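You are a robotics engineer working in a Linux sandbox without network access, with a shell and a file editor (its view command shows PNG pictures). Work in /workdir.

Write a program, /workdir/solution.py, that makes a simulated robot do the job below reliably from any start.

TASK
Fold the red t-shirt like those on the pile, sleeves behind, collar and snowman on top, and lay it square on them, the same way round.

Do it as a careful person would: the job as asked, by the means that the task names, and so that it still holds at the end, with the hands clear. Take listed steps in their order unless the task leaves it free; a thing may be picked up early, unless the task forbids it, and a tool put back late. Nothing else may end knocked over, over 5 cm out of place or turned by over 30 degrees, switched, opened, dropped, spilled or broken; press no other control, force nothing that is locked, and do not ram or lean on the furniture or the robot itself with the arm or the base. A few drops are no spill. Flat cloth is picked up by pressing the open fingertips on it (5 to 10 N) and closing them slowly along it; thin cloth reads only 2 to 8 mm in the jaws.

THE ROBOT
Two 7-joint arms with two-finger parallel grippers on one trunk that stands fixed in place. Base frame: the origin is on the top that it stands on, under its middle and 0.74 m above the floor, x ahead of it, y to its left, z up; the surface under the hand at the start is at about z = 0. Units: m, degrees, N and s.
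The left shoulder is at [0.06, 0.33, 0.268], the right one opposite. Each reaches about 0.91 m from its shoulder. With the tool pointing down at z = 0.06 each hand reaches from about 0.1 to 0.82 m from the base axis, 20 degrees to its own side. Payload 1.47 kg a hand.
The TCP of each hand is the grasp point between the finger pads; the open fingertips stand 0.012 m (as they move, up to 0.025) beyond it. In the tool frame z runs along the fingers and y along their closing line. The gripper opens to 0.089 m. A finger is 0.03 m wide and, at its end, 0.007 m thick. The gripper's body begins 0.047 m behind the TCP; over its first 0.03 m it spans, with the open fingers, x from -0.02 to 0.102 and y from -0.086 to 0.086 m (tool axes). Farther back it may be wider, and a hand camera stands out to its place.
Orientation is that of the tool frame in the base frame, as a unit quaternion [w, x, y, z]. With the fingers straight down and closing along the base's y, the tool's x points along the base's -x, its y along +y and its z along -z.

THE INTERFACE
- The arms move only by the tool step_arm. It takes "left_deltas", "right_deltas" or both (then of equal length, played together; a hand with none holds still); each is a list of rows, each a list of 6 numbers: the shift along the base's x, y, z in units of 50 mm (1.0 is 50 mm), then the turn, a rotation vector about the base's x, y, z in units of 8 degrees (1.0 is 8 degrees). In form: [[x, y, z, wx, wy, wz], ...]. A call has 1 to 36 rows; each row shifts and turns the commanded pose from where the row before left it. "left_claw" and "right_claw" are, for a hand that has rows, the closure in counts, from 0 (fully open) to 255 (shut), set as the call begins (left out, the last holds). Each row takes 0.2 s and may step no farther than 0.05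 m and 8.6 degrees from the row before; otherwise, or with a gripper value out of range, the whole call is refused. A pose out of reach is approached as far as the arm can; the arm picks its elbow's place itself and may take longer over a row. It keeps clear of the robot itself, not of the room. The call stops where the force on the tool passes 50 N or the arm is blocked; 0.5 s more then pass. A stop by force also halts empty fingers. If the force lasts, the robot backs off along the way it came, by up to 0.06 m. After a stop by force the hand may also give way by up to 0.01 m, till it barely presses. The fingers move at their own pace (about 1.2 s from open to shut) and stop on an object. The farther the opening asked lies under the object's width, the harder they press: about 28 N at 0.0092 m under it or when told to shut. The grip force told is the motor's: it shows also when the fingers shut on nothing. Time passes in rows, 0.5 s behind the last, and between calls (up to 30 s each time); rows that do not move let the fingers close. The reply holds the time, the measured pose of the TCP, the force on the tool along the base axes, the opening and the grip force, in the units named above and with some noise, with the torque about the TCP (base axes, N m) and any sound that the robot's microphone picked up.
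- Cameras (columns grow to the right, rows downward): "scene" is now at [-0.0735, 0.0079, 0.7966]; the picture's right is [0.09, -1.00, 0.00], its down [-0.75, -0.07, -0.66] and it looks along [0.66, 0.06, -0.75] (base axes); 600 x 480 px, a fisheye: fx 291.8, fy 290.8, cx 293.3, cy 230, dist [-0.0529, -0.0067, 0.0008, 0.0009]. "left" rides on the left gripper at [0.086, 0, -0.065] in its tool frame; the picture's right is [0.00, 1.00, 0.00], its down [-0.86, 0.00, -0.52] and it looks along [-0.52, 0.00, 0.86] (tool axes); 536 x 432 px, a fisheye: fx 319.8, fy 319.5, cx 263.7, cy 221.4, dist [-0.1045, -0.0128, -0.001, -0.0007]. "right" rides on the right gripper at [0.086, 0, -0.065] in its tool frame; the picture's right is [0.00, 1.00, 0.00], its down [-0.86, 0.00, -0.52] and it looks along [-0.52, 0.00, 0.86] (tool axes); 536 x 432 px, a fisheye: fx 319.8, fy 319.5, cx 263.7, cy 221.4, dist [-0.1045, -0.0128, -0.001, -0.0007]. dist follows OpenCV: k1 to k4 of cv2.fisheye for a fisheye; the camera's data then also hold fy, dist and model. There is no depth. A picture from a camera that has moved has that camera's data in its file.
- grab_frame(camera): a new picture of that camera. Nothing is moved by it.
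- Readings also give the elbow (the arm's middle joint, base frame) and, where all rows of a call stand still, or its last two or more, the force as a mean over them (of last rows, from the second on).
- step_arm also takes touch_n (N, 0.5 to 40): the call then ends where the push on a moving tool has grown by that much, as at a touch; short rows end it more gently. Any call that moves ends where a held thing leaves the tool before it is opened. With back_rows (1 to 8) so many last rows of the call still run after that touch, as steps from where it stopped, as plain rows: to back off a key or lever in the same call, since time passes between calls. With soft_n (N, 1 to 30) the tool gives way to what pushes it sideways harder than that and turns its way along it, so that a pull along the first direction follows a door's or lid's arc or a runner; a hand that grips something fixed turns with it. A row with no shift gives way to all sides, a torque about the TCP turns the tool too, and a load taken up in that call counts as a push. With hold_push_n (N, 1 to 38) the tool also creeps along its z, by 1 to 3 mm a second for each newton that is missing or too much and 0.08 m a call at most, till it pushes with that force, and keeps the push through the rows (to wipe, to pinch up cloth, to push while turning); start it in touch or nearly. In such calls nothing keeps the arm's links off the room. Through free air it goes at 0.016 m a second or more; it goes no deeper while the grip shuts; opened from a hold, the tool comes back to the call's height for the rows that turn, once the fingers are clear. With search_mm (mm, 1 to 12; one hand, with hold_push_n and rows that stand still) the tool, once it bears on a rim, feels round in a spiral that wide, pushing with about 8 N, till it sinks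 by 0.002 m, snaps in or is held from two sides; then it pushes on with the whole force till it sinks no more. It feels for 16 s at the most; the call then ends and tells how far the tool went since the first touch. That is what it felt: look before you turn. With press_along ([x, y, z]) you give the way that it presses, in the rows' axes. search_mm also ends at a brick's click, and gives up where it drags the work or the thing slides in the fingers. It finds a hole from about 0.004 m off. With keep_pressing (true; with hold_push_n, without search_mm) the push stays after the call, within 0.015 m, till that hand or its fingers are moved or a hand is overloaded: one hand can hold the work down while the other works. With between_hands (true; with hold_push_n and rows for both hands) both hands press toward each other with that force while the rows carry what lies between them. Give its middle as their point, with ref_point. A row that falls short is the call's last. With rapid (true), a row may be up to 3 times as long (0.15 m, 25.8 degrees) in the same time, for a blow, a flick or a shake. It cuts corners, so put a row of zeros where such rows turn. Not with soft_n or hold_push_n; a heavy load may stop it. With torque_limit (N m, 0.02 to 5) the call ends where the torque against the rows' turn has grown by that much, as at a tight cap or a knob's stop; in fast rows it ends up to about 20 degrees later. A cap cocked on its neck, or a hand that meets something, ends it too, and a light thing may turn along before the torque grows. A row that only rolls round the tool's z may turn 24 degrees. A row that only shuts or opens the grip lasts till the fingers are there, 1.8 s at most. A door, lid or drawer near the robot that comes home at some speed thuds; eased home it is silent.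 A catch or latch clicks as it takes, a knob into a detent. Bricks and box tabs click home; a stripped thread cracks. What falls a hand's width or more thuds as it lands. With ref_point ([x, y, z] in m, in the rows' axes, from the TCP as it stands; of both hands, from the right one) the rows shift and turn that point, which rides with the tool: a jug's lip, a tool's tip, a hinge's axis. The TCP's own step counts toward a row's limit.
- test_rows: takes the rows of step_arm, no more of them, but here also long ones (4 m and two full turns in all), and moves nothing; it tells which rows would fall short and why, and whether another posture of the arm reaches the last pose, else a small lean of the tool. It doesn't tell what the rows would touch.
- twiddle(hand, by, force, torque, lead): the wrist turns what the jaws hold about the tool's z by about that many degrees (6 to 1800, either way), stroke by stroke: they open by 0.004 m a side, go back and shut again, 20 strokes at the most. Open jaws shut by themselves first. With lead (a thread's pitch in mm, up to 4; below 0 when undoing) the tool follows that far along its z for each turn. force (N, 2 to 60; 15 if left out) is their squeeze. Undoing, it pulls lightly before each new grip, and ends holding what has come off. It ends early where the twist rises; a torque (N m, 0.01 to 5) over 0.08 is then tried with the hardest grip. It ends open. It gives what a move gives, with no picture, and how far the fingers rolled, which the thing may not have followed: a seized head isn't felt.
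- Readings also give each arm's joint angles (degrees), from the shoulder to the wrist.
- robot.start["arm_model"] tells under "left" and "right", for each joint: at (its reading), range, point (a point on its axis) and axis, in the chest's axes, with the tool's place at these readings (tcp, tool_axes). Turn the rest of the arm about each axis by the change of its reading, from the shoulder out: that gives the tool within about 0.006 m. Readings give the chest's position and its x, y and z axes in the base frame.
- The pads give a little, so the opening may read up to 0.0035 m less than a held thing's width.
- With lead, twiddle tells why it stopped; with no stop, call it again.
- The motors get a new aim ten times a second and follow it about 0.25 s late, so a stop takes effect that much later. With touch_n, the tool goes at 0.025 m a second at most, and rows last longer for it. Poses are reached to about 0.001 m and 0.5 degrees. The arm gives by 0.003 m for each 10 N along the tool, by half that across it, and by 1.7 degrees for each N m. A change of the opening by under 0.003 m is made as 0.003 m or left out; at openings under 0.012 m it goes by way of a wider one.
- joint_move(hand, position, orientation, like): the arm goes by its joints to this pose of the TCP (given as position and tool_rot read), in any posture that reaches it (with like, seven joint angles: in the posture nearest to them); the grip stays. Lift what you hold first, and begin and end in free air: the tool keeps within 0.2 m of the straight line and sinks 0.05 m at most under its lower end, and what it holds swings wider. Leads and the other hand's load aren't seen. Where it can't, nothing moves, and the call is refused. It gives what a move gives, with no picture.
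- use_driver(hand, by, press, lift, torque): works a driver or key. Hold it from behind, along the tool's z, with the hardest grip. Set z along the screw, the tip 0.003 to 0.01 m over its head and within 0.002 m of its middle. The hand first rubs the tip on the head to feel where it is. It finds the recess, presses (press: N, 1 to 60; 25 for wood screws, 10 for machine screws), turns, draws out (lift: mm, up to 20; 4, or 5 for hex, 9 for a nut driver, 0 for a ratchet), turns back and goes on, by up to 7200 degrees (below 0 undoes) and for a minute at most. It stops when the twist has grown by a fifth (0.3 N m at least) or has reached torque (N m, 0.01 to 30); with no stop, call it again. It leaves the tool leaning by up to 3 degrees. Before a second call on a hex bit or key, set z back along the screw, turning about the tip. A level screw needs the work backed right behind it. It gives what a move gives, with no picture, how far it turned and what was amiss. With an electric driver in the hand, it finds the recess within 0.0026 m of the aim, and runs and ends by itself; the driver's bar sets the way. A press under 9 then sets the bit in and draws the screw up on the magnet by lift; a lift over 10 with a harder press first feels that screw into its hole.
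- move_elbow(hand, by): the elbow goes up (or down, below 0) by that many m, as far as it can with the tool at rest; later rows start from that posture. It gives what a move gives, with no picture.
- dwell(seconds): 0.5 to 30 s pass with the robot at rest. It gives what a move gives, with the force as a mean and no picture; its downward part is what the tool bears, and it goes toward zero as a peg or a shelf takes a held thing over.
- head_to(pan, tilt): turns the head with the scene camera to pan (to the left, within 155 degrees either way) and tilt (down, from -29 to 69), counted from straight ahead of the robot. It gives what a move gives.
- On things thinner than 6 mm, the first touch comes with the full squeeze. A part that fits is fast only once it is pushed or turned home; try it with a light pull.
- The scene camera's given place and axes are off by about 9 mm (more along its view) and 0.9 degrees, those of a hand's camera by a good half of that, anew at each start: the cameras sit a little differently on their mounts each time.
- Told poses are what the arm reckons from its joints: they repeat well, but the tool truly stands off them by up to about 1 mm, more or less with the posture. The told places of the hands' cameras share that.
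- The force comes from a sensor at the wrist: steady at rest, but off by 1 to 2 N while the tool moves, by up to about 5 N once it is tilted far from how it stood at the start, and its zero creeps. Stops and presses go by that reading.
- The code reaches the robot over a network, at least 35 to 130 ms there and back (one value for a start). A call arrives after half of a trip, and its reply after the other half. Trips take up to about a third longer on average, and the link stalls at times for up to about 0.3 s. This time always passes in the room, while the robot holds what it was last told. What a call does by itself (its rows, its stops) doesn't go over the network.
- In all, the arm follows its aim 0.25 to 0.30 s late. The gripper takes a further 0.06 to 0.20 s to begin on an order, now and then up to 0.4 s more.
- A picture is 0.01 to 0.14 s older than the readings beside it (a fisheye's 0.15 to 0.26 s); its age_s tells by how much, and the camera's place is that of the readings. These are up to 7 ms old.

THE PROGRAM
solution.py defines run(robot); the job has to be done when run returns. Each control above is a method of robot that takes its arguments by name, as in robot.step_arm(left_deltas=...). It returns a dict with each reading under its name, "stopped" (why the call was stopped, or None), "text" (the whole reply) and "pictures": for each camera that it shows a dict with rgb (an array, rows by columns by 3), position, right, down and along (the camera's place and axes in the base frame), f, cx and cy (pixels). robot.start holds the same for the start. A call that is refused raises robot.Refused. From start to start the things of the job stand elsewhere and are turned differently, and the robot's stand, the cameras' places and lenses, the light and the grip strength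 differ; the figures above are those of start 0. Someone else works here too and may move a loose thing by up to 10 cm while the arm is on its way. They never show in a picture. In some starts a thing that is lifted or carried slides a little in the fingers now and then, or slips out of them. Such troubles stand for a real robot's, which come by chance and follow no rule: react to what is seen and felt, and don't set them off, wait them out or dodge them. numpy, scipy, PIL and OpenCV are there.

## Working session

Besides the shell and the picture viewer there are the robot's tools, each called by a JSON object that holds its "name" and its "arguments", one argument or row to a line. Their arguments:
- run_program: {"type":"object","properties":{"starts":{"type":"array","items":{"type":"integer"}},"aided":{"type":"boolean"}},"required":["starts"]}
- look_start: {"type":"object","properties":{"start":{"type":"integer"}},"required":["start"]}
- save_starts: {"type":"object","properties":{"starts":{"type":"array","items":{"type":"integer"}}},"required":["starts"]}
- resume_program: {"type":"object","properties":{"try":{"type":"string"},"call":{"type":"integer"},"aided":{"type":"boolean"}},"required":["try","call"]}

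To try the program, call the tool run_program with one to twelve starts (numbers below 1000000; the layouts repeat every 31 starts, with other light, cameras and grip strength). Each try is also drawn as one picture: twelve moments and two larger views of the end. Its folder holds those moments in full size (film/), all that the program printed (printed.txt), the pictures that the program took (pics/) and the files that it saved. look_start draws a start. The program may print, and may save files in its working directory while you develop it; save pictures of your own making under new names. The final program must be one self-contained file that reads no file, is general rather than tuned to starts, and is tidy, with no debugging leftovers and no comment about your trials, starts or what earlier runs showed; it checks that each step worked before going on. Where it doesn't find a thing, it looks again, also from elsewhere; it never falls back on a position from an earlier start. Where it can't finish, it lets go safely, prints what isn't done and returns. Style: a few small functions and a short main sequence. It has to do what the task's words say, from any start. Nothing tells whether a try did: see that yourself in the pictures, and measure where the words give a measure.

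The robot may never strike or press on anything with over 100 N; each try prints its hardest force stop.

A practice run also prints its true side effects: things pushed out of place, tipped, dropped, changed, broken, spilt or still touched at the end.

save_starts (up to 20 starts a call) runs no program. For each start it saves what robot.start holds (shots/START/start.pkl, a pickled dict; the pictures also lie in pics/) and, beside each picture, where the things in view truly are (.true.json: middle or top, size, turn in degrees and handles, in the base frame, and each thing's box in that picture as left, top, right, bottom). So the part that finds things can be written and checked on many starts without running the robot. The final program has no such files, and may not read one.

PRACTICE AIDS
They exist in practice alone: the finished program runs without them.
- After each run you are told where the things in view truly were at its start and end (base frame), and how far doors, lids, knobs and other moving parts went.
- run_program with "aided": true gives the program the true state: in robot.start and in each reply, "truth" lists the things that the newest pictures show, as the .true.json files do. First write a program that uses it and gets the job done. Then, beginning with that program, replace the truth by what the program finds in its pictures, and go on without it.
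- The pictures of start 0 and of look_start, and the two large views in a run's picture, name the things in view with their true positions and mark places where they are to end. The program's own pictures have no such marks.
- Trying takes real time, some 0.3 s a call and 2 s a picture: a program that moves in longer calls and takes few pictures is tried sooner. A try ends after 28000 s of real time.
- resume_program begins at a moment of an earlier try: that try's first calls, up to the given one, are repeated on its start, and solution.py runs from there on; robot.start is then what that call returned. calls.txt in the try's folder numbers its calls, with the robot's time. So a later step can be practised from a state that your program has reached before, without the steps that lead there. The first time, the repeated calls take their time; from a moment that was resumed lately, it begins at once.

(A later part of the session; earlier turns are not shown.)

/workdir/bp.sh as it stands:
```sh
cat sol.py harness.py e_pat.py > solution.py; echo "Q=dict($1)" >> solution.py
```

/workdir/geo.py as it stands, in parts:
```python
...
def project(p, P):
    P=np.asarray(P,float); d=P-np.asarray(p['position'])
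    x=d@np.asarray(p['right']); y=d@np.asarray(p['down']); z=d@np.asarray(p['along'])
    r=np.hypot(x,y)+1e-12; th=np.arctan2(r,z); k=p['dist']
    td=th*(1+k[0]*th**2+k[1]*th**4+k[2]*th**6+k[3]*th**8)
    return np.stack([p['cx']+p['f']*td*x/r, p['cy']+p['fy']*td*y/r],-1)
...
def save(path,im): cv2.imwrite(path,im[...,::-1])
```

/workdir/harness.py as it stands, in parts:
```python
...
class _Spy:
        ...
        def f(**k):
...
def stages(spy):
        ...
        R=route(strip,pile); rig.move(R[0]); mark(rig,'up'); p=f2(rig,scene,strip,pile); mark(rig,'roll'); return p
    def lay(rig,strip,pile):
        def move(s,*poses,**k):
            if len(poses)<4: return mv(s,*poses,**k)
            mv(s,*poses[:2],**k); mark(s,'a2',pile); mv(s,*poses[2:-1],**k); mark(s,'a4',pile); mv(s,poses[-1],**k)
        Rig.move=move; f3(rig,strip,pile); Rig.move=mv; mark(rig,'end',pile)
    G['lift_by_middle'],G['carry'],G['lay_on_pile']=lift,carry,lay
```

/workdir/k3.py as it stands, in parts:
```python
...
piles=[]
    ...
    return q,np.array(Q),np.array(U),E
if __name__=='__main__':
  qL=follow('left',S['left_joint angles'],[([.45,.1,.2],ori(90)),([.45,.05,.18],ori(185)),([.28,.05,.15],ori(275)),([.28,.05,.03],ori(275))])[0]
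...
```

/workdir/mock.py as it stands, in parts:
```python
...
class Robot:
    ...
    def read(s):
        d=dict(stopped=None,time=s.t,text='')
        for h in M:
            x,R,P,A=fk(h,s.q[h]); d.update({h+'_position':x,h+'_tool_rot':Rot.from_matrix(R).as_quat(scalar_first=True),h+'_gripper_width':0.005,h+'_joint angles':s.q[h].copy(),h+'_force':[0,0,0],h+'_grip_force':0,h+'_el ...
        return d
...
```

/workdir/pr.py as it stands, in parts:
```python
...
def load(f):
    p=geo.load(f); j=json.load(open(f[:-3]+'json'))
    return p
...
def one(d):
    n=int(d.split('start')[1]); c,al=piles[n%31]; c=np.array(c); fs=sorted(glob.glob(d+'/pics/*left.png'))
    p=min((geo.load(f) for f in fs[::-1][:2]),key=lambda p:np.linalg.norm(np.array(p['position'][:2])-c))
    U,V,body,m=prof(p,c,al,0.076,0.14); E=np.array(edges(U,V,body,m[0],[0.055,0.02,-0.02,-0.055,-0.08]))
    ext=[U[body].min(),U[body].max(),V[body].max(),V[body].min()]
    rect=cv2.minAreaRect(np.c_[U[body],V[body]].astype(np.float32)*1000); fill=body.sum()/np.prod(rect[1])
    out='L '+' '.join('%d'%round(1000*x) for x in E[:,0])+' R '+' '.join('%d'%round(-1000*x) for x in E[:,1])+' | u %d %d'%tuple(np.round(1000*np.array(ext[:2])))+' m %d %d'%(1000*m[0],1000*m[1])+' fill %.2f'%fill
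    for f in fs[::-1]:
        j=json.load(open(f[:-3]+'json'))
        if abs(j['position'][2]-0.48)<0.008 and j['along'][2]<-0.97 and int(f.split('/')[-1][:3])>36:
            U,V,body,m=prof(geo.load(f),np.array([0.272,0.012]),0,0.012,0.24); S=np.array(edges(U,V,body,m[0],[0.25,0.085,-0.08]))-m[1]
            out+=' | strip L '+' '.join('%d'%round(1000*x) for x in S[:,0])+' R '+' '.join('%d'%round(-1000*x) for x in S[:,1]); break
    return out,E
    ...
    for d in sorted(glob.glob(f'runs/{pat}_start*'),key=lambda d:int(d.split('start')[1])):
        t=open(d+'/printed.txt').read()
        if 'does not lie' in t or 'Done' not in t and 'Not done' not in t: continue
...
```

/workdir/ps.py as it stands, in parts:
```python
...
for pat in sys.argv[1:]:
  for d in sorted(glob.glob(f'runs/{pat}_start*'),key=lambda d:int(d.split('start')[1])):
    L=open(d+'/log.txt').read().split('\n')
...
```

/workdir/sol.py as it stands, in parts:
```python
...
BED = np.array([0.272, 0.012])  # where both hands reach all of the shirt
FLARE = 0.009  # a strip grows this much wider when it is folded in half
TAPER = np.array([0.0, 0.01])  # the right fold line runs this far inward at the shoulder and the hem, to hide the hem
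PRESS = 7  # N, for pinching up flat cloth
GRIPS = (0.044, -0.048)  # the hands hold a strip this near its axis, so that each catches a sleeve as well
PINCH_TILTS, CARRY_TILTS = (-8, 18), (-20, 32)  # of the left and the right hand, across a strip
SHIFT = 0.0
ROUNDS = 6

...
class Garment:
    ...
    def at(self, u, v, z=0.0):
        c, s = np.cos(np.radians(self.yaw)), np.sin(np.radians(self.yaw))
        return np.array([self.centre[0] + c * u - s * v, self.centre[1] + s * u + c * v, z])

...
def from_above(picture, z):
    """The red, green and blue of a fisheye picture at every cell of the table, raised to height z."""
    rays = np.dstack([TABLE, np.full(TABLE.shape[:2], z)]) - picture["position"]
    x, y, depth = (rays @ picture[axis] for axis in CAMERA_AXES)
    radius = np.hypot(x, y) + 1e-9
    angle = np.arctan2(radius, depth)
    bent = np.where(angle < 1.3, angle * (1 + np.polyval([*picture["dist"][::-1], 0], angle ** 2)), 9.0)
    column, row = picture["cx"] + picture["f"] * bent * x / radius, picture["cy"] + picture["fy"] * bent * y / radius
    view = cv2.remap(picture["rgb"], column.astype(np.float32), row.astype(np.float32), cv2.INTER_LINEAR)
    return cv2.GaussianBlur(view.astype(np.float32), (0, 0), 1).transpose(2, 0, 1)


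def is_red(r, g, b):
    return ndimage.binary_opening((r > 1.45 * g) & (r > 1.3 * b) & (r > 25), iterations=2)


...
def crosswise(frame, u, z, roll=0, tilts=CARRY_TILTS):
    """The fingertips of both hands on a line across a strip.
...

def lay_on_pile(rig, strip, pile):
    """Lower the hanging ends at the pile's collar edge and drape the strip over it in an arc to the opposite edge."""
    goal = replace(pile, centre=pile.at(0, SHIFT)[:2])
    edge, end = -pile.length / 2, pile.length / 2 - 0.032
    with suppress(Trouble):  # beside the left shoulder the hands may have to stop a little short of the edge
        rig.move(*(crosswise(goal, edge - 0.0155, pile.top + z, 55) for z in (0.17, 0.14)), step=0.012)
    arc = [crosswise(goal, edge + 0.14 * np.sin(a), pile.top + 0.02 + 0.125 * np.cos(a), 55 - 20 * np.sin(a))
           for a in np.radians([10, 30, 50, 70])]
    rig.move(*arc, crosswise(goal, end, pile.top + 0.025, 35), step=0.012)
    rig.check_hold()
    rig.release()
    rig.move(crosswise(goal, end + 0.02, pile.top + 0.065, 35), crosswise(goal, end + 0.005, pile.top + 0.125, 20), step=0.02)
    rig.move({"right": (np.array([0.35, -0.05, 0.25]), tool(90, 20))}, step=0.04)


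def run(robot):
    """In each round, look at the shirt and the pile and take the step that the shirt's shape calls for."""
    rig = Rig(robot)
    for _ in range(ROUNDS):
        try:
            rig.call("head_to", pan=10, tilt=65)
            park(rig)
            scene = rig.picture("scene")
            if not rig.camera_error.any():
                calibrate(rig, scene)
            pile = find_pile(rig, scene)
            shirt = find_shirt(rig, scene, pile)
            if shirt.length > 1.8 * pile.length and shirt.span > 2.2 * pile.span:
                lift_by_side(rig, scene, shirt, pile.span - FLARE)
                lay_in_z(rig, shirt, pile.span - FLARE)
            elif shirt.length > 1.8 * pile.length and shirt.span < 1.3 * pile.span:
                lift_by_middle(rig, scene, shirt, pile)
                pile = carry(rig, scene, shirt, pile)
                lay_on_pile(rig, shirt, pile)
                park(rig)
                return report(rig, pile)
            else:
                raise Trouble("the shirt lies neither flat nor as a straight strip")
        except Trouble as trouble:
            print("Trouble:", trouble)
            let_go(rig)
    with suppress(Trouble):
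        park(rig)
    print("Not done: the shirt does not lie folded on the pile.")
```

View /workdir/tmp/e.png

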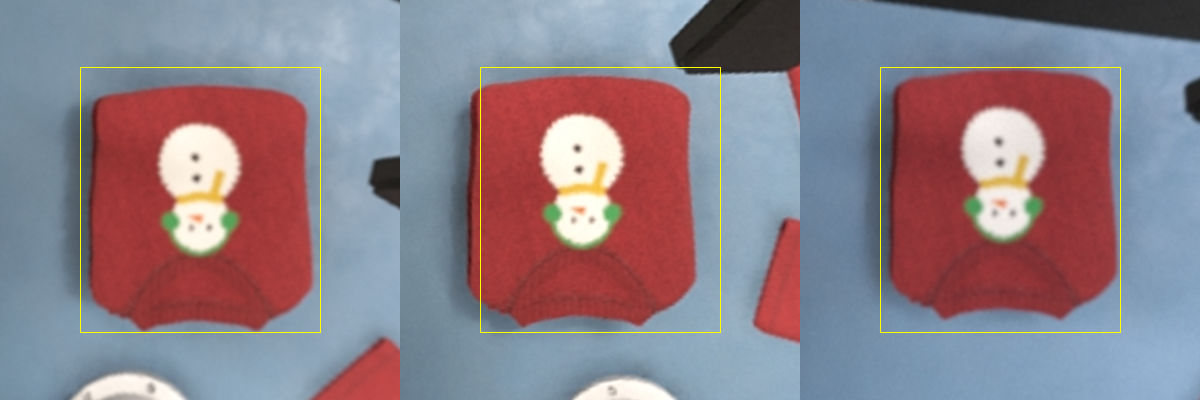

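```bash
cd /workdir && cat > ev2.py <<'EOF'
"""final outline against the pile's outline, both from the program's own view; python3 ev2.py NNN.. (last batch drawn to tmp/e.png)"""
import sys,glob,json,numpy as np,cv2,geo,sol
from k3 import piles
from scipy import ndimage
s=np.arange(0.15,-0.15,-0.001); U,V=np.meshgrid(s,s,indexing='ij')
def view(p,c,al,z):
    R=np.array([[np.cos(np.radians(al)),-np.sin(np.radians(al))],[np.sin(np.radians(al)),np.cos(np.radians(al))]])
    uv=geo.project(p,np.dstack([np.stack([U,V],-1)@R.T+c,np.full_like(U,z)])).astype(np.float32)
    im=cv2.remap(p['rgb'],uv[...,0],uv[...,1],cv2.INTER_CUBIC)
    r,g,b=cv2.GaussianBlur(im.astype(np.float32),(0,0),1).transpose(2,0,1)
    red=sol.is_red(r,g,b); lab=ndimage.label(red)[0]; body=ndimage.binary_fill_holes(lab==1+np.bincount(lab[100:200,100:200].ravel())[1:].argmax())
    h=ndimage.label(body&~red)[0]; sn=ndimage.binary_fill_holes(h==1+np.bincount(h.ravel())[1:].argmax())
    return im,body,sn,r
def one(d):
    n=int(d.split('start')[1]); c,al=piles[n%31]; c=np.array(c); fs=sorted(glob.glob(d+'/pics/*left.png'))
    pos=lambda f:np.array(json.load(open(f[:-3]+'json'))['position'])
    last=geo.load(fs[-1]); first=geo.load(min(fs[:7],key=lambda f:np.linalg.norm(pos(f)-last['position'])))
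    _,b0,s0,_=view(first,c,al,0.056); im,b1,s1,r=view(last,c,al,0.074)
    box=lambda b:np.array([V[b].max(),-V[b].min(),U[b].max(),-U[b].min()])*1000
    e=box(b1)-box(b0)
    rows=[k for k in range(300) if b1[k].sum()>120]; rows=rows[10:-5]
    l=np.array([V[k][b1[k]].max() for k in rows])*1000; rr=np.array([-V[k][b1[k]].min() for k in rows])*1000
    out=max(l.max()-np.median(l),rr.max()-np.median(rr))
    rect=cv2.minAreaRect(np.c_[U[b1],V[b1]].astype(np.float32)*1000); fill=b1.sum()/np.prod(rect[1])
    def yaw(sn): w=np.linalg.eigh(np.cov(np.c_[U[sn],V[sn]].T))[1][:,1]; return np.degrees(np.arctan(w[1]/w[0]))
    m=ndimage.binary_erosion(b1&~ndimage.binary_dilation(s1,iterations=5),iterations=8)&(U>U[b1].min()+0.055)
    sm=ndimage.gaussian_filter(r*m,2)/np.maximum(ndimage.gaussian_filter(m*1.0,2),1e-3); lo=ndimage.gaussian_filter(r*m,15)/np.maximum(ndimage.gaussian_filter(m*1.0,15),1e-3)
    rough=100*np.std((sm/np.maximum(lo,1))[m])
    mv=1000*(V[s1].mean()-(V[b1].max()+V[b1].min())/2)
    cv2.drawContours(im,cv2.findContours(b0.astype(np.uint8),cv2.RETR_EXTERNAL,cv2.CHAIN_APPROX_NONE)[0],-1,(255,255,0),1)
    cv2.putText(im,d[5:],(3,14),0,0.5,(255,255,255),1)
    return im,np.r_[e,e[0]+e[1],e[2]+e[3],out,100*fill,mv,yaw(s1)-yaw(s0),rough]
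if __name__=='__main__':
  quiet='-q' in sys.argv
  print('        left right fold collar dW dL stick fill motif yaw rough')
  for pat in [a for a in sys.argv[1:] if a!='-q']:
    A=[];ims=[]
    for d in sorted(glob.glob(f'runs/{pat}_start*'),key=lambda d:int(d.split('start')[1])):
        t=open(d+'/printed.txt').read()
        if 'does not lie' in t: print(d,'failed'); continue
        im,a=one(d); A.append(a); ims.append(im)
        if not quiet: print(d[5:].replace('_start','_').ljust(7),*['%d'%round(x) for x in a[:-1]],'%.1f'%a[-1])
    A=np.array(A); print(pat,'mean',*['%.1f'%x for x in A.mean(0)],'| sd',*['%.1f'%x for x in A.std(0)],'| stick>15:',int((A[:,6]>15).sum()),'>12:',int((A[:,6]>12).sum()),'max edge %d'%np.abs(A[:,:4]).max())
  while len(ims)%4: ims.append(ims[0]*0)
  geo.save('tmp/e.png',np.vstack([np.hstack(ims[i:i+4]) for i in range(0,len(ims),4)]))
EOF
python3 ev2.py -q 047 049 050 051 053 055 056; python3 ev2.py 054
```

```text
        left right fold collar dW dL stick fill motif yaw rough
runs/047_start55 failed
047 mean 4.2 13.8 5.3 7.9 18.0 13.2 11.2 86.8 1.2 -2.8 3.7 | sd 5.7 7.8 1.5 2.3 5.8 2.5 4.7 1.9 7.0 3.7 0.8 | stick>15: 2 >12: 6 max edge 28
049 mean 2.1 5.6 3.5 10.4 7.7 13.9 7.3 88.2 -2.2 -2.5 4.0 | sd 3.0 8.1 2.3 2.8 8.5 2.8 4.4 2.3 4.1 3.0 0.8 | stick>15: 2 >12: 2 max edge 19
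050 mean 1.9 6.7 3.9 7.2 8.6 11.1 6.3 88.3 -1.8 -2.3 4.3 | sd 5.5 7.2 2.3 4.3 11.6 3.0 3.8 2.6 4.1 2.8 1.1 | stick>15: 0 >12: 2 max edge 18
051 mean 0.9 8.8 11.8 0.8 9.8 12.5 8.5 88.8 -4.5 -1.0 4.4 | sd 3.6 5.7 2.1 2.9 6.3 3.5 5.4 2.4 5.7 1.8 1.4 | stick>15: 3 >12: 4 max edge 19
053 mean -0.2 5.2 5.2 7.2 4.9 12.3 6.3 88.5 -6.4 -2.6 4.3 | sd 4.4 7.0 1.8 3.0 8.3 2.8 2.6 1.5 4.8 3.2 1.0 | stick>15: 0 >12: 1 max edge 17
055 mean -1.2 7.6 5.8 8.0 6.4 13.8 6.2 88.0 -4.8 -0.5 4.2 | sd 1.7 6.7 2.8 3.0 6.9 2.7 3.0 1.9 3.5 4.2 1.4 | stick>15: 0 >12: 1 max edge 22
056 mean 0.3 8.1 5.5 8.3 8.4 13.8 9.5 87.4 -1.8 1.8 4.4 | sd 3.5 7.9 3.0 3.0 8.7 2.5 4.3 2.3 6.2 2.9 1.1 | stick>15: 1 >12: 4 max edge 21
        left right fold collar dW dL stick fill motif yaw rough
054_93  1 4 7 4 5 11 4 90 -1 0 5.1
054_94  -1 8 6 4 7 10 4 91 -1 -4 4.2
054_96  -1 20 7 8 19 15 12 86 -3 3 6.2
054_98  0 9 10 8 9 18 5 88 -8 1 3.1
054_101 2 9 4 5 11 9 4 89 -10 -3 3.3
054_102 -3 17 6 5 14 11 11 87 0 6 5.4
054_106 4 19 8 2 23 10 8 87 -15 1 4.6
054_108 -3 15 3 5 12 8 4 89 -8 4 7.0
054_109 -1 29 3 7 28 10 18 84 4 3 4.6
054_116 12 11 7 6 23 13 13 83 -9 -10 5.4
054_117 -3 17 7 11 14 18 10 87 -1 0 3.3
054_119 -1 20 7 4 19 11 10 88 0 0 3.6
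054 mean 0.5 14.8 6.3 5.8 15.3 12.0 8.6 87.5 -4.5 -0.0 4.6 | sd 4.0 6.6 2.0 2.3 6.8 3.2 4.3 2.3 5.3 3.9 1.2 | stick>15: 1 >12: 2 max edge 29
```

View /workdir/tmp/e.png

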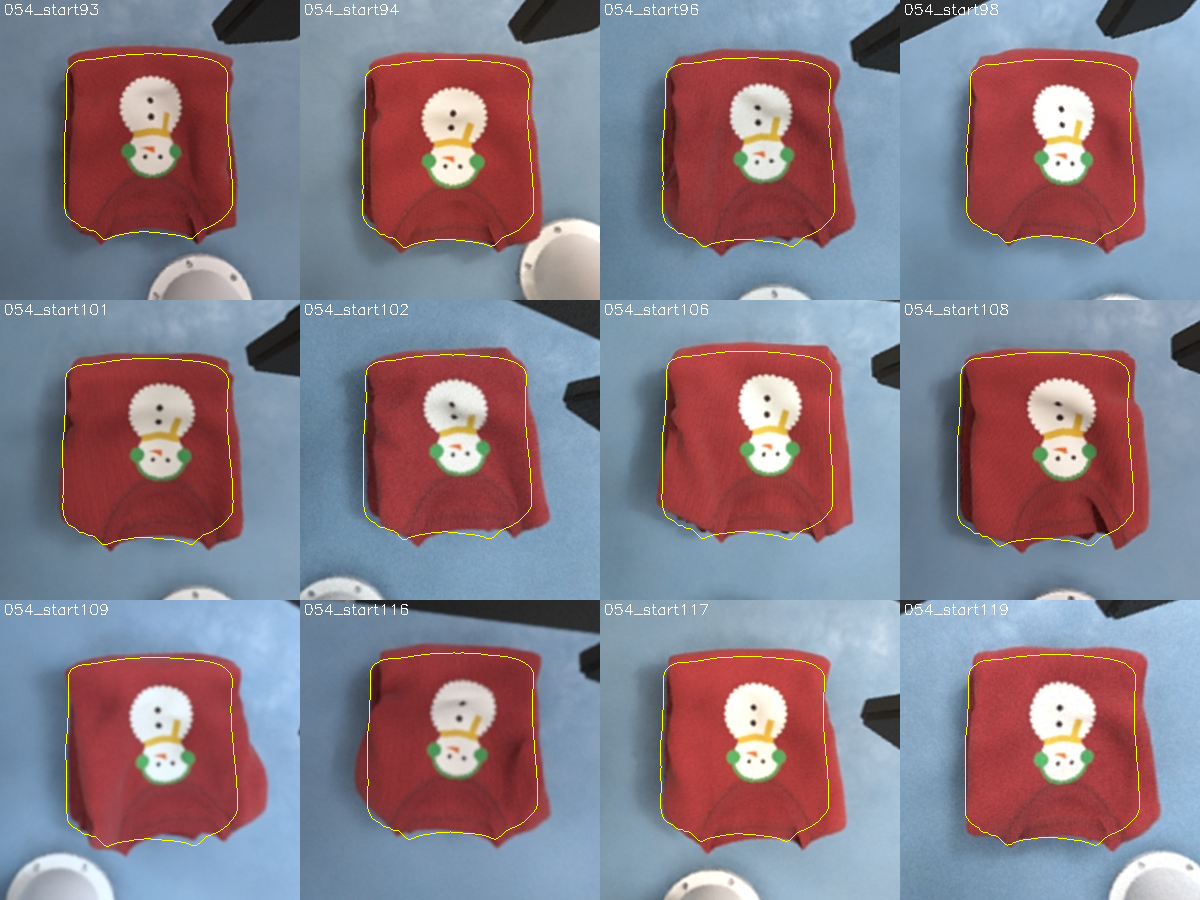

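```bash
cd /workdir && python3 - <<'EOF'
s=open('sol.py').read()
def rep(a,b):
    global s
    assert s.count(a)==1,(a,s.count(a))
    s=s.replace(a,b)
rep('SHIFT = 0.0\n','')
rep('FLARE = 0.009','FLARE = 0.011')
rep('GRIPS = (0.044, -0.048)','GRIPS = (0.047, -0.049)')
rep('(-8, 18), (-20, 32)','(-11, 20), (-20, 33)')
rep('''def lay_on_pile(rig, strip, pile):''','''def lay_on_pile(rig, pile):''')
rep('''    goal = replace(pile, centre=pile.at(0, SHIFT)[:2])
''','')
s=s.replace('crosswise(goal,','crosswise(pile,')
rep('lay_on_pile(rig, shirt, pile)','lay_on_pile(rig, pile)')
open('sol.py','w').write(s)
h=open('harness.py').read().replace('def lay(rig,strip,pile)','def lay(rig,pile)').replace('f3(rig,strip,pile)','f3(rig,pile)'); open('harness.py','w').write(h)
EOF
cat > cfg.py <<'EOF'
COMMON=dict()
VARIANTS={}
TRACE=['nearest','measure_pile']
EOF
python3 dry.py; cp sol.py sol_v9.py; cp sol.py solution.py; diff sol_v8.py sol.py
```

```text
0 [0.268, 0.35] -14.0 t=101 {'arms': (0.008, 51)}
1 [0.25, 0.424] -20.0 t=102 {'arms': (0.008, 51)}
2 [0.281, 0.327] -11.0 t=101 {'arms': (0.008, 51)}
3 [0.285, 0.364] 0.0 t=101 {'arms': (0.008, 51)}
4 [0.309, 0.38] 6.0 t=102 {'lside': (0.038, 55), 'arms': (0.008, 51)}
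5 [0.314, 0.307] -26.0 t=101 {'arms': (0.008, 51)}
6 [0.364, 0.334] -2.0 t=101 {'arms': (0.008, 51)}
7 [0.322, 0.289] -7.0 t=100 {'arms': (0.008, 51)}
8 [0.293, 0.384] -2.0 t=102 {'arms': (0.008, 51)}
9 [0.318, 0.307] 25.0 t=101 {'arms': (0.008, 51)}
10 [0.337, 0.364] -24.0 t=102 {'arms': (0.008, 51)}
11 [0.315, 0.356] -1.0 t=101 {'arms': (0.008, 51)}
12 [0.369, 0.286] 4.0 t=101 {'arms': (0.008, 51)}
13 [0.322, 0.348] 6.0 t=101 {'arms': (0.008, 51)}
14 [0.354, 0.3] 13.0 t=101 {'arms': (0.008, 51)}
15 [0.285, 0.386] 8.0 t=102 {'lside': (0.023, 55), 'arms': (0.008, 51)}
16 [0.276, 0.336] 31.0 t=101 {'lwall': (0.023, 56), 'lside': (0.032, 57), 'arms': (0.008, 51)}
17 [0.307, 0.351] -17.0 t=101 {'arms': (0.008, 51)}
18 [0.348, 0.279] -10.0 t=100 {'arms': (0.008, 51)}
19 [0.343, 0.379] -3.0 t=102 {'arms': (0.008, 51)}
20 [0.28, 0.35] 22.0 t=101 {'lside': (0.032, 57), 'arms': (0.008, 51)}
21 [0.336, 0.277] 1.0 t=100 {'arms': (0.008, 51)}
22 [0.322, 0.366] 0.0 t=101 {'arms': (0.008, 51)}
23 [0.357, 0.366] 7.0 t=101 {'arms': (0.008, 51)}
24 [0.272, 0.386] 25.0 t=102 {'lside': (0.015, 56), 'arms': (0.008, 51)}
25 [0.269, 0.375] 2.0 t=102 {'arms': (0.008, 51)}
26 [0.286, 0.363] -28.0 t=102 {'arms': (0.008, 51)}
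27 [0.33, 0.325] 4.0 t=101 {'arms': (0.008, 51)}
28 [0.307, 0.342] 10.0 t=101 {'arms': (0.008, 51)}
29 [0.327, 0.375] 9.0 t=101 {'lside': (0.038, 55), 'arms': (0.008, 51)}
30 [0.365, 0.293] 2.0 t=101 {'arms': (0.008, 51)}
25c25
< FLARE = 0.009  # a strip grows this much wider when it is folded in half
---
> FLARE = 0.011  # a strip grows this much wider when it is folded in half
28c28,29
< PINCH_TILTS, CARRY_TILTS = (-8, 18), (-20, 32)  # of the left and the right hand, across a strip
---
> GRIPS = (0.047, -0.049)  # the hands hold a strip this near its axis, so that each catches a sleeve as well
> PINCH_TILTS, CARRY_TILTS = (-11, 20), (-20, 33)  # of the left and the right hand, across a strip
352,354c353,355
<     side, heading = max(0.08, frame.width / 2), frame.yaw + 90
<     lefts = (by_tips(frame.at(u, side - 0.026, z), tool(heading, eased, roll)) for eased in range(tilts[0], 6))
<     rights = (by_tips(frame.at(u, 0.03 - side, z - 0.002), tool(heading, tilts[1], eased)) for eased in np.arange(roll, -31, -1))
---
>     heading = frame.yaw + 90
>     lefts = (by_tips(frame.at(u, GRIPS[0], z), tool(heading, eased, roll)) for eased in range(tilts[0], 6))
>     rights = (by_tips(frame.at(u, GRIPS[1], z - 0.002), tool(heading, tilts[1], eased)) for eased in np.arange(roll, -31, -1))
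428c429
< def lay_on_pile(rig, strip, pile):
---
> def lay_on_pile(rig, pile):
430d430
<     goal = replace(pile, centre=pile.at(0, -0.006)[:2], width=strip.width)
433,434c433,434
<         rig.move(*(crosswise(goal, edge - 0.0155, pile.top + z, 55) for z in (0.17, 0.14)), step=0.012)
<     arc = [crosswise(goal, edge + 0.14 * np.sin(a), pile.top + 0.02 + 0.125 * np.cos(a), 55 - 20 * np.sin(a))
---
>         rig.move(*(crosswise(pile, edge - 0.0155, pile.top + z, 55) for z in (0.17, 0.14)), step=0.012)
>     arc = [crosswise(pile, edge + 0.14 * np.sin(a), pile.top + 0.02 + 0.125 * np.cos(a), 55 - 20 * np.sin(a))
436c436
<     rig.move(*arc, crosswise(goal, end, pile.top + 0.025, 35), step=0.012)
---
>     rig.move(*arc, crosswise(pile, end, pile.top + 0.025, 35), step=0.012)
439c439
<     rig.move(crosswise(goal, end + 0.02, pile.top + 0.065, 35), crosswise(goal, end + 0.005, pile.top + 0.125, 20), step=0.02)
---
>     rig.move(crosswise(pile, end + 0.02, pile.top + 0.065, 35), crosswise(pile, end + 0.005, pile.top + 0.125, 20), step=0.02)
461c461
<                 lay_on_pile(rig, shirt, pile)
---
>                 lay_on_pile(rig, pile)
```

{"name": "run_program", "arguments": {
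  "starts": [125,127,133,134,137,139,140,144,147,148,150,153]
}}

```text
start 125: the program ran to its end; ended at 135 s after 72 calls; force stops 0; side effects: none; picture: runs/057_start125/film.png
truly, at the start (base frame, m): red t-shirt middle [0.255, 0.02, 0.002], its own corners (two of the hem, then the upper outer ends) [[0.473, -0.113, 0.002], [0.446, 0.187, 0.003], [0.134, 0.24, 0.003], [0.174, -0.219, 0.003]], the middle of its top edge [0.076, 0.004, 0.002], 100% lying open; folded red t-shirt middle [0.25, 0.424, 0.051], turned 70.0 degrees; folded red t-shirt middle [0.256, 0.431, 0.03], turned 71.0 degrees; folded red t-shirt middle [0.25, 0.427, 0.01], turned 68.0 degrees
truly, at the end (base frame, m): red t-shirt middle [0.265, 0.423, 0.074], its own corners (two of the hem, then the upper outer ends) [[0.16, 0.416, 0.07], [0.184, 0.484, 0.071], [0.229, 0.386, 0.071], [0.267, 0.487, 0.077]], the middle of its top edge [0.178, 0.464, 0.075], 26% lying open; yarn peg middle [0.253, -0.47, 0.065], turned 90.0 degrees; folded red t-shirt middle [0.25, 0.424, 0.051], turned 70.0 degrees; yarn peg middle [0.197, -0.47, 0.065], turned 90.0 degrees; yarn peg middle [0.253, -0.525, 0.065], turned 90.0 degrees; folded red t-shirt middle [0.256, 0.431, 0.03], turned 71.0 degrees; yarn peg middle [0.197, -0.525, 0.065], turned 90.0 degrees; folded red t-shirt middle [0.25, 0.427, 0.01], turned 68.0 degrees; peg block middle [0.225, -0.54, 0.015], turned 90.0 degrees; swift arm middle [0.37, -0.58, 0.008], turned 90.0 degrees
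Done: the shirt lies folded on the pile.

start 127: the program ran to its end; ended at 131 s after 72 calls; force stops 0; side effects: none; picture: runs/057_start127/film.png
truly, at the start (base frame, m): red t-shirt middle [0.255, -0.03, 0.002], its own corners (two of the hem, then the upper outer ends) [[0.473, -0.163, 0.002], [0.446, 0.137, 0.003], [0.134, 0.19, 0.003], [0.174, -0.269, 0.003]], the middle of its top edge [0.076, -0.046, 0.002], 100% lying open; folded red t-shirt middle [0.285, 0.364, 0.051], turned 90.0 degrees; folded red t-shirt middle [0.285, 0.37, 0.03], turned 91.0 degrees; folded red t-shirt middle [0.28, 0.364, 0.01], turned 88.0 degrees; yarn peg middle [0.253, -0.52, 0.065], turned 90.0 degrees; yarn peg middle [0.197, -0.52, 0.065], turned 90.0 degrees; yarn peg middle [0.253, -0.575, 0.065], turned 90.0 degrees; yarn peg middle [0.197, -0.575, 0.065], turned 90.0 degrees
truly, at the end (base frame, m): red t-shirt middle [0.298, 0.367, 0.075], its own corners (two of the hem, then the upper outer ends) [[0.201, 0.347, 0.072], [0.197, 0.393, 0.067], [0.275, 0.313, 0.073], [0.265, 0.424, 0.08]], the middle of its top edge [0.203, 0.365, 0.076], 25% lying open; folded red t-shirt middle [0.287, 0.363, 0.051], turned 91.0 degrees; yarn peg middle [0.253, -0.52, 0.065], turned 90.0 degrees; folded red t-shirt middle [0.287, 0.369, 0.03], turned 92.0 degrees; yarn peg middle [0.197, -0.52, 0.065], turned 90.0 degrees; folded red t-shirt middle [0.281, 0.364, 0.01], turned 89.0 degrees; yarn peg middle [0.253, -0.575, 0.065], turned 90.0 degrees; yarn peg middle [0.197, -0.575, 0.065], turned 90.0 degrees; peg block middle [0.225, -0.59, 0.015], turned 90.0 degrees; swift arm middle [0.37, -0.63, 0.008], turned 90.0 degrees
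Done: the shirt lies folded on the pile.

start 133: the program ran to its end; ended at 126 s after 72 calls; force stops 0; side effects: none; picture: runs/057_start133/film.png
truly, at the start (base frame, m): red t-shirt middle [0.255, -0.03, 0.002], its own corners (two of the hem, then the upper outer ends) [[0.473, -0.163, 0.002], [0.446, 0.137, 0.003], [0.134, 0.19, 0.003], [0.174, -0.269, 0.003]], the middle of its top edge [0.076, -0.046, 0.002], 100% lying open; folded red t-shirt middle [0.318, 0.307, 0.051], turned 115.0 degrees; folded red t-shirt middle [0.317, 0.313, 0.03], turned 116.0 degrees; folded red t-shirt middle [0.314, 0.304, 0.01], turned 113.0 degrees; yarn peg middle [0.253, -0.52, 0.065], turned 90.0 degrees; yarn peg middle [0.197, -0.52, 0.065], turned 90.0 degrees
truly, at the end (base frame, m): red t-shirt middle [0.326, 0.314, 0.075], its own corners (two of the hem, then the upper outer ends) [[0.257, 0.258, 0.071], [0.236, 0.294, 0.07], [0.292, 0.277, 0.073], [0.26, 0.339, 0.09]], the middle of its top edge [0.242, 0.264, 0.067], 27% lying open; folded red t-shirt middle [0.318, 0.307, 0.051], turned 115.0 degrees; yarn peg middle [0.253, -0.52, 0.065], turned 90.0 degrees; folded red t-shirt middle [0.317, 0.313, 0.03], turned 116.0 degrees; yarn peg middle [0.197, -0.52, 0.065], turned 90.0 degrees; folded red t-shirt middle [0.314, 0.304, 0.01], turned 113.0 degrees; yarn peg middle [0.253, -0.575, 0.065], turned 90.0 degrees; yarn peg middle [0.197, -0.575, 0.065], turned 90.0 degrees; peg block middle [0.225, -0.59, 0.015], turned 90.0 degrees; swift arm middle [0.37, -0.63, 0.008], turned 90.0 degrees
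Done: the shirt lies folded on the pile.

start 134: the program ran to its end; ended at 135 s after 72 calls; force stops 0; side effects: none; picture: runs/057_start134/film.png
truly, at the start (base frame, m): red t-shirt middle [0.255, -0.03, 0.002], its own corners (two of the hem, then the upper outer ends) [[0.473, -0.163, 0.002], [0.446, 0.137, 0.003], [0.134, 0.19, 0.003], [0.175, -0.269, 0.003]], the middle of its top edge [0.076, -0.046, 0.002], 100% lying open; folded red t-shirt middle [0.336, 0.364, 0.051], turned 66.0 degrees; folded red t-shirt middle [0.344, 0.37, 0.03], turned 67.0 degrees; folded red t-shirt middle [0.337, 0.367, 0.01], turned 64.0 degrees; yarn peg middle [0.253, -0.52, 0.065], turned 90.0 degrees
truly, at the end (base frame, m): red t-shirt middle [0.349, 0.358, 0.074], its own corners (two of the hem, then the upper outer ends) [[0.258, 0.384, 0.069], [0.264, 0.416, 0.071], [0.313, 0.313, 0.076], [0.339, 0.427, 0.079]], the middle of its top edge [0.259, 0.393, 0.072], 25% lying open; folded red t-shirt middle [0.336, 0.364, 0.051], turned 66.0 degrees; yarn peg middle [0.253, -0.52, 0.065], turned 90.0 degrees; folded red t-shirt middle [0.344, 0.37, 0.03], turned 67.0 degrees; yarn peg middle [0.197, -0.52, 0.065], turned 90.0 degrees; folded red t-shirt middle [0.337, 0.367, 0.01], turned 64.0 degrees; yarn peg middle [0.253, -0.575, 0.065], turned 90.0 degrees; yarn peg middle [0.197, -0.575, 0.065], turned 90.0 degrees; peg block middle [0.225, -0.59, 0.015], turned 90.0 degrees; swift arm middle [0.37, -0.63, 0.008], turned 90.0 degrees
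Done: the shirt lies folded on the pile.

start 137: the program ran to its end; ended at 129 s after 72 calls; force stops 0; side effects: none; picture: runs/057_start137/film.png
truly, at the start (base frame, m): red t-shirt middle [0.255, -0.03, 0.002], its own corners (two of the hem, then the upper outer ends) [[0.473, -0.163, 0.002], [0.446, 0.137, 0.003], [0.134, 0.19, 0.003], [0.174, -0.269, 0.003]], the middle of its top edge [0.076, -0.046, 0.002], 100% lying open; folded red t-shirt middle [0.322, 0.348, 0.051], turned 96.0 degrees; folded red t-shirt middle [0.322, 0.351, 0.03], turned 97.0 degrees; folded red t-shirt middle [0.317, 0.345, 0.01], turned 94.0 degrees
truly, at the end (base frame, m): red t-shirt middle [0.337, 0.354, 0.073], its own corners (two of the hem, then the upper outer ends) [[0.252, 0.308, 0.071], [0.244, 0.367, 0.068], [0.298, 0.319, 0.07], [0.305, 0.407, 0.075]], the middle of its top edge [0.239, 0.346, 0.07], 27% lying open; folded red t-shirt middle [0.324, 0.347, 0.051], turned 97.0 degrees; yarn peg middle [0.253, -0.52, 0.065], turned 90.0 degrees; folded red t-shirt middle [0.324, 0.351, 0.03], turned 98.0 degrees; yarn peg middle [0.197, -0.52, 0.065], turned 90.0 degrees; folded red t-shirt middle [0.319, 0.344, 0.01], turned 95.0 degrees; yarn peg middle [0.253, -0.575, 0.065], turned 90.0 degrees; yarn peg middle [0.197, -0.575, 0.065], turned 90.0 degrees; peg block middle [0.225, -0.59, 0.015], turned 90.0 degrees; swift arm middle [0.37, -0.63, 0.008], turned 90.0 degrees
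Done: the shirt lies folded on the pile.

start 139: the program ran to its end; ended at 132 s after 72 calls; force stops 0; side effects: none; picture: runs/057_start139/film.png
truly, at the start (base frame, m): red t-shirt middle [0.255, -0.03, 0.002], its own corners (two of the hem, then the upper outer ends) [[0.473, -0.163, 0.002], [0.446, 0.137, 0.003], [0.134, 0.19, 0.003], [0.174, -0.269, 0.003]], the middle of its top edge [0.076, -0.046, 0.002], 100% lying open; yarn peg middle [0.253, -0.52, 0.065], turned 90.0 degrees; yarn peg middle [0.197, -0.52, 0.065], turned 90.0 degrees; folded red t-shirt middle [0.285, 0.386, 0.051], turned 98.0 degrees; yarn peg middle [0.253, -0.575, 0.065], turned 90.0 degrees; folded red t-shirt middle [0.285, 0.39, 0.03], turned 99.0 degrees; folded red t-shirt middle [0.28, 0.383, 0.01], turned 97.0 degrees; yarn peg middle [0.197, -0.575, 0.065], turned 90.0 degrees
truly, at the end (base frame, m): red t-shirt middle [0.3, 0.39, 0.075], its own corners (two of the hem, then the upper outer ends) [[0.214, 0.368, 0.069], [0.202, 0.387, 0.071], [0.286, 0.333, 0.073], [0.26, 0.441, 0.078]], the middle of its top edge [0.205, 0.369, 0.079], 25% lying open; folded red t-shirt middle [0.285, 0.386, 0.051], turned 98.0 degrees; yarn peg middle [0.253, -0.52, 0.065], turned 90.0 degrees; folded red t-shirt middle [0.285, 0.39, 0.03], turned 100.0 degrees; yarn peg middle [0.197, -0.52, 0.065], turned 90.0 degrees; folded red t-shirt middle [0.28, 0.383, 0.01], turned 97.0 degrees; yarn peg middle [0.253, -0.575, 0.065], turned 90.0 degrees; yarn peg middle [0.197, -0.575, 0.065], turned 90.0 degrees; peg block middle [0.225, -0.59, 0.015], turned 90.0 degrees; swift arm middle [0.37, -0.63, 0.008], turned 90.0 degrees
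Done: the shirt lies folded on the pile.

start 140: the program ran to its end; ended at 134 s after 72 calls; force stops 0; side effects: none; picture: runs/057_start140/film.png
truly, at the start (base frame, m): red t-shirt middle [0.255, -0.03, 0.002], its own corners (two of the hem, then the upper outer ends) [[0.473, -0.163, 0.002], [0.446, 0.137, 0.003], [0.134, 0.19, 0.003], [0.174, -0.269, 0.003]], the middle of its top edge [0.076, -0.046, 0.002], 100% lying open; folded red t-shirt middle [0.276, 0.336, 0.051], turned 121.0 degrees; folded red t-shirt middle [0.275, 0.346, 0.03], turned 122.0 degrees; folded red t-shirt middle [0.274, 0.337, 0.01], turned 120.0 degrees; yarn peg middle [0.253, -0.52, 0.065], turned 90.0 degrees; yarn peg middle [0.197, -0.52, 0.065], turned 90.0 degrees; yarn peg middle [0.253, -0.575, 0.065], turned 90.0 degrees
truly, at the end (base frame, m): red t-shirt middle [0.29, 0.345, 0.074], its own corners (two of the hem, then the upper outer ends) [[0.223, 0.275, 0.069], [0.203, 0.311, 0.07], [0.316, 0.284, 0.072], [0.231, 0.379, 0.083]], the middle of its top edge [0.209, 0.288, 0.071], 25% lying open; folded red t-shirt middle [0.276, 0.336, 0.051], turned 121.0 degrees; yarn peg middle [0.253, -0.52, 0.065], turned 90.0 degrees; folded red t-shirt middle [0.275, 0.346, 0.03], turned 122.0 degrees; yarn peg middle [0.197, -0.52, 0.065], turned 90.0 degrees; folded red t-shirt middle [0.274, 0.337, 0.01], turned 120.0 degrees; yarn peg middle [0.253, -0.575, 0.065], turned 90.0 degrees; yarn peg middle [0.197, -0.575, 0.065], turned 90.0 degrees; peg block middle [0.225, -0.59, 0.015], turned 90.0 degrees; swift arm middle [0.37, -0.63, 0.008], turned 90.0 degrees
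Done: the shirt lies folded on the pile.

start 144: the program ran to its end; ended at 133 s after 72 calls; force stops 0; side effects: none; picture: runs/057_start144/film.png
truly, at the start (base frame, m): red t-shirt middle [0.255, -0.03, 0.002], its own corners (two of the hem, then the upper outer ends) [[0.473, -0.163, 0.002], [0.446, 0.137, 0.003], [0.134, 0.19, 0.003], [0.174, -0.269, 0.003]], the middle of its top edge [0.076, -0.046, 0.002], 100% lying open; folded red t-shirt middle [0.28, 0.35, 0.051], turned 112.0 degrees; folded red t-shirt middle [0.279, 0.354, 0.03], turned 113.0 degrees; folded red t-shirt middle [0.276, 0.345, 0.01], turned 110.0 degrees; yarn peg middle [0.253, -0.52, 0.065], turned 90.0 degrees
truly, at the end (base frame, m): red t-shirt middle [0.292, 0.359, 0.075], its own corners (two of the hem, then the upper outer ends) [[0.212, 0.3, 0.069], [0.196, 0.354, 0.071], [0.28, 0.315, 0.07], [0.244, 0.405, 0.076]], the middle of its top edge [0.2, 0.325, 0.071], 26% lying open; folded red t-shirt middle [0.28, 0.35, 0.051], turned 112.0 degrees; yarn peg middle [0.253, -0.52, 0.065], turned 90.0 degrees; folded red t-shirt middle [0.279, 0.354, 0.03], turned 113.0 degrees; yarn peg middle [0.197, -0.52, 0.065], turned 90.0 degrees; folded red t-shirt middle [0.276, 0.345, 0.01], turned 110.0 degrees; yarn peg middle [0.253, -0.575, 0.065], turned 90.0 degrees; yarn peg middle [0.197, -0.575, 0.065], turned 90.0 degrees; peg block middle [0.225, -0.59, 0.015], turned 90.0 degrees; swift arm middle [0.37, -0.63, 0.008], turned 90.0 degrees
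Done: the shirt lies folded on the pile.

start 147: the program ran to its end; ended at 131 s after 72 calls; force stops 0; side effects: none; picture: runs/057_start147/film.png
truly, at the start (base frame, m): red t-shirt middle [0.255, -0.03, 0.002], its own corners (two of the hem, then the upper outer ends) [[0.473, -0.163, 0.002], [0.446, 0.137, 0.003], [0.134, 0.19, 0.003], [0.174, -0.269, 0.003]], the middle of its top edge [0.076, -0.046, 0.002], 100% lying open; yarn peg middle [0.253, -0.52, 0.065], turned 90.0 degrees; yarn peg middle [0.253, -0.575, 0.065], turned 90.0 degrees; folded red t-shirt middle [0.357, 0.366, 0.051], turned 97.0 degrees; yarn peg middle [0.197, -0.52, 0.065], turned 90.0 degrees; swift arm middle [0.37, -0.63, 0.008], turned 90.0 degrees; folded red t-shirt middle [0.357, 0.37, 0.03], turned 98.0 degrees; yarn peg middle [0.197, -0.575, 0.065], turned 90.0 degrees; folded red t-shirt middle [0.352, 0.363, 0.01], turned 96.0 degrees; peg block middle [0.225, -0.59, 0.015], turned 90.0 degrees
truly, at the end (base frame, m): red t-shirt middle [0.368, 0.371, 0.073], its own corners (two of the hem, then the upper outer ends) [[0.283, 0.322, 0.071], [0.269, 0.373, 0.07], [0.343, 0.317, 0.07], [0.335, 0.427, 0.075]], the middle of its top edge [0.27, 0.362, 0.073], 27% lying open; folded red t-shirt middle [0.357, 0.366, 0.051], turned 97.0 degrees; yarn peg middle [0.253, -0.52, 0.065], turned 90.0 degrees; folded red t-shirt middle [0.357, 0.37, 0.03], turned 99.0 degrees; yarn peg middle [0.197, -0.52, 0.065], turned 90.0 degrees; folded red t-shirt middle [0.352, 0.363, 0.01], turned 96.0 degrees; yarn peg middle [0.253, -0.575, 0.065], turned 90.0 degrees; yarn peg middle [0.197, -0.575, 0.065], turned 90.0 degrees; peg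 block middle [0.225, -0.59, 0.015], turned 90.0 degrees; swift arm middle [0.37, -0.63, 0.008], turned 90.0 degrees
Done: the shirt lies folded on the pile.

start 148: the program ran to its end; ended at 125 s after 72 calls; force stops 0; side effects: none; picture: runs/057_start148/film.png
truly, at the start (base frame, m): red t-shirt middle [0.255, -0.03, 0.002], its own corners (two of the hem, then the upper outer ends) [[0.473, -0.163, 0.002], [0.446, 0.137, 0.003], [0.134, 0.19, 0.003], [0.175, -0.269, 0.003]], the middle of its top edge [0.076, -0.046, 0.002], 100% lying open; folded red t-shirt middle [0.272, 0.386, 0.051], turned 115.0 degrees; folded red t-shirt middle [0.272, 0.392, 0.03], turned 116.0 degrees; folded red t-shirt middle [0.269, 0.383, 0.01], turned 114.0 degrees
truly, at the end (base frame, m): red t-shirt middle [0.284, 0.393, 0.074], its own corners (two of the hem, then the upper outer ends) [[0.215, 0.341, 0.074], [0.195, 0.371, 0.069], [0.262, 0.348, 0.071], [0.225, 0.414, 0.076]], the middle of its top edge [0.201, 0.339, 0.074], 27% lying open; folded red t-shirt middle [0.272, 0.386, 0.051], turned 115.0 degrees; yarn peg middle [0.253, -0.52, 0.065], turned 90.0 degrees; folded red t-shirt middle [0.272, 0.392, 0.03], turned 116.0 degrees; yarn peg middle [0.197, -0.52, 0.065], turned 90.0 degrees; folded red t-shirt middle [0.269, 0.383, 0.01], turned 114.0 degrees; yarn peg middle [0.253, -0.575, 0.065], turned 90.0 degrees; yarn peg middle [0.197, -0.575, 0.065], turned 90.0 degrees; peg block middle [0.225, -0.59, 0.015], turned 90.0 degrees; swift arm middle [0.37, -0.63, 0.008], turned 90.0 degrees
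Done: the shirt lies folded on the pile.

start 150: the program ran to its end; ended at 131 s after 72 calls; force stops 0; side effects: none; picture: runs/057_start150/film.png
truly, at the start (base frame, m): red t-shirt middle [0.255, -0.03, 0.002], its own corners (two of the hem, then the upper outer ends) [[0.473, -0.163, 0.002], [0.446, 0.137, 0.003], [0.134, 0.19, 0.003], [0.174, -0.269, 0.003]], the middle of its top edge [0.076, -0.046, 0.002], 100% lying open; folded red t-shirt middle [0.286, 0.363, 0.051], turned 62.0 degrees; folded red t-shirt middle [0.295, 0.369, 0.03], turned 63.0 degrees; yarn peg middle [0.253, -0.52, 0.065], turned 90.0 degrees; folded red t-shirt middle [0.287, 0.365, 0.01], turned 60.0 degrees; yarn peg middle [0.197, -0.52, 0.065], turned 90.0 degrees
truly, at the end (base frame, m): red t-shirt middle [0.297, 0.356, 0.074], its own corners (two of the hem, then the upper outer ends) [[0.212, 0.385, 0.072], [0.226, 0.418, 0.071], [0.256, 0.315, 0.072], [0.292, 0.425, 0.081]], the middle of its top edge [0.205, 0.396, 0.075], 26% lying open; folded red t-shirt middle [0.286, 0.363, 0.051], turned 62.0 degrees; yarn peg middle [0.253, -0.52, 0.065], turned 90.0 degrees; folded red t-shirt middle [0.295, 0.369, 0.03], turned 63.0 degrees; yarn peg middle [0.197, -0.52, 0.065], turned 90.0 degrees; folded red t-shirt middle [0.287, 0.365, 0.01], turned 60.0 degrees; yarn peg middle [0.253, -0.575, 0.065], turned 90.0 degrees; yarn peg middle [0.197, -0.575, 0.065], turned 90.0 degrees; peg block middle [0.225, -0.59, 0.015], turned 90.0 degrees; swift arm middle [0.37, -0.63, 0.008], turned 90.0 degrees
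Done: the shirt lies folded on the pile.

start 153: the program ran to its end; ended at 140 s after 84 calls; force stops 0; side effects: none; picture: runs/057_start153/film.png
truly, at the start (base frame, m): red t-shirt middle [0.255, -0.03, 0.002], its own corners (two of the hem, then the upper outer ends) [[0.473, -0.163, 0.002], [0.446, 0.137, 0.003], [0.134, 0.19, 0.003], [0.174, -0.269, 0.003]], the middle of its top edge [0.076, -0.046, 0.002], 100% lying open; folded red t-shirt middle [0.327, 0.375, 0.051], turned 99.0 degrees; folded red t-shirt middle [0.327, 0.379, 0.03], turned 101.0 degrees; folded red t-shirt middle [0.323, 0.372, 0.01], turned 98.0 degrees; yarn peg middle [0.253, -0.52, 0.065], turned 90.0 degrees
truly, at the end (base frame, m): red t-shirt middle [0.338, 0.383, 0.073], its own corners (two of the hem, then the upper outer ends) [[0.255, 0.332, 0.07], [0.243, 0.387, 0.07], [0.293, 0.365, 0.067], [0.303, 0.431, 0.076]], the middle of its top edge [0.242, 0.366, 0.07], 28% lying open; folded red t-shirt middle [0.327, 0.375, 0.051], turned 99.0 degrees; yarn peg middle [0.253, -0.52, 0.065], turned 90.0 degrees; folded red t-shirt middle [0.327, 0.379, 0.03], turned 101.0 degrees; yarn peg middle [0.197, -0.52, 0.065], turned 90.0 degrees; folded red t-shirt middle [0.323, 0.372, 0.01], turned 98.0 degrees; yarn peg middle [0.253, -0.575, 0.065], turned 90.0 degrees; yarn peg middle [0.197, -0.575, 0.065], turned 90.0 degrees; peg block middle [0.225, -0.59, 0.015], turned 90.0 degrees; swift arm middle [0.37, -0.63, 0.008], turned 90.0 degrees
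Done: the shirt lies folded on the pile.
```

```bash
cd /workdir && python3 ev2.py 057; cut -c1-110 runs/057_start153/calls.txt | head -45
```

```text
        left right fold collar dW dL stick fill motif yaw rough
057_125 1 3 2 7 4 9 9 88 1 -6 3.9
057_127 0 -5 5 4 -5 9 4 91 -2 -1 5.0
057_133 0 8 8 9 8 17 12 87 -2 2 3.7
057_134 -1 5 7 7 4 14 7 89 -3 0 4.3
057_137 8 4 7 6 12 13 7 86 -5 -4 2.6
057_139 -3 -3 6 4 -6 10 2 91 -6 1 3.9
057_140 -4 1 7 12 -3 19 7 88 2 3 4.6
057_144 7 1 4 6 8 10 8 89 -7 -5 3.8
057_147 3 2 8 6 5 14 9 88 2 -1 2.8
057_148 4 12 4 8 16 12 9 87 -4 3 3.7
057_150 0 6 2 11 6 13 6 88 -5 1 5.1
057_153 16 -10 10 5 6 15 7 89 -6 -3 2.7
057 mean 2.6 2.0 5.8 7.1 4.6 12.9 7.2 88.4 -2.9 -1.0 3.9 | sd 5.3 5.7 2.4 2.4 6.3 3.0 2.4 1.5 3.1 3.1 0.8 | stick>15: 0 >12: 1 max edge 16
1 1.3 s head_to
2 5.0 s joint_move
3 10.9 s joint_move
4 11.8 s step_arm
5 11.9 s grab_frame
6 16.2 s joint_move
7 17.3 s dwell
8 17.5 s grab_frame
9 22.1 s joint_move
10 23.2 s dwell
11 23.3 s grab_frame
12 24.9 s joint_move
13 26.0 s dwell
14 26.1 s grab_frame
15 27.9 s joint_move
16 29.1 s dwell
17 29.2 s grab_frame
18 31.4 s joint_move
19 32.5 s dwell
20 32.6 s grab_frame
21 33.9 s joint_move
22 35.0 s dwell
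23 35.2 s grab_frame
24 36.4 s joint_move
25 37.5 s dwell
26 37.6 s grab_frame
27 41.0 s joint_move
28 42.1 s dwell
29 42.2 s grab_frame
30 45.3 s joint_move
31 47.4 s joint_move
32 49.0 s step_arm
33 49.1 s grab_frame
34 51.4 s step_arm
35 53.9 s step_arm
36 55.7 s step_arm
37 58.7 s step_arm
38 63.4 s step_arm
39 67.7 s step_arm
40 69.2 s step_arm
41 71.2 s step_arm
42 72.3 s head_to
43 74.3 s joint_move
44 76.5 s joint_move
45 78.1 s step_arm
```

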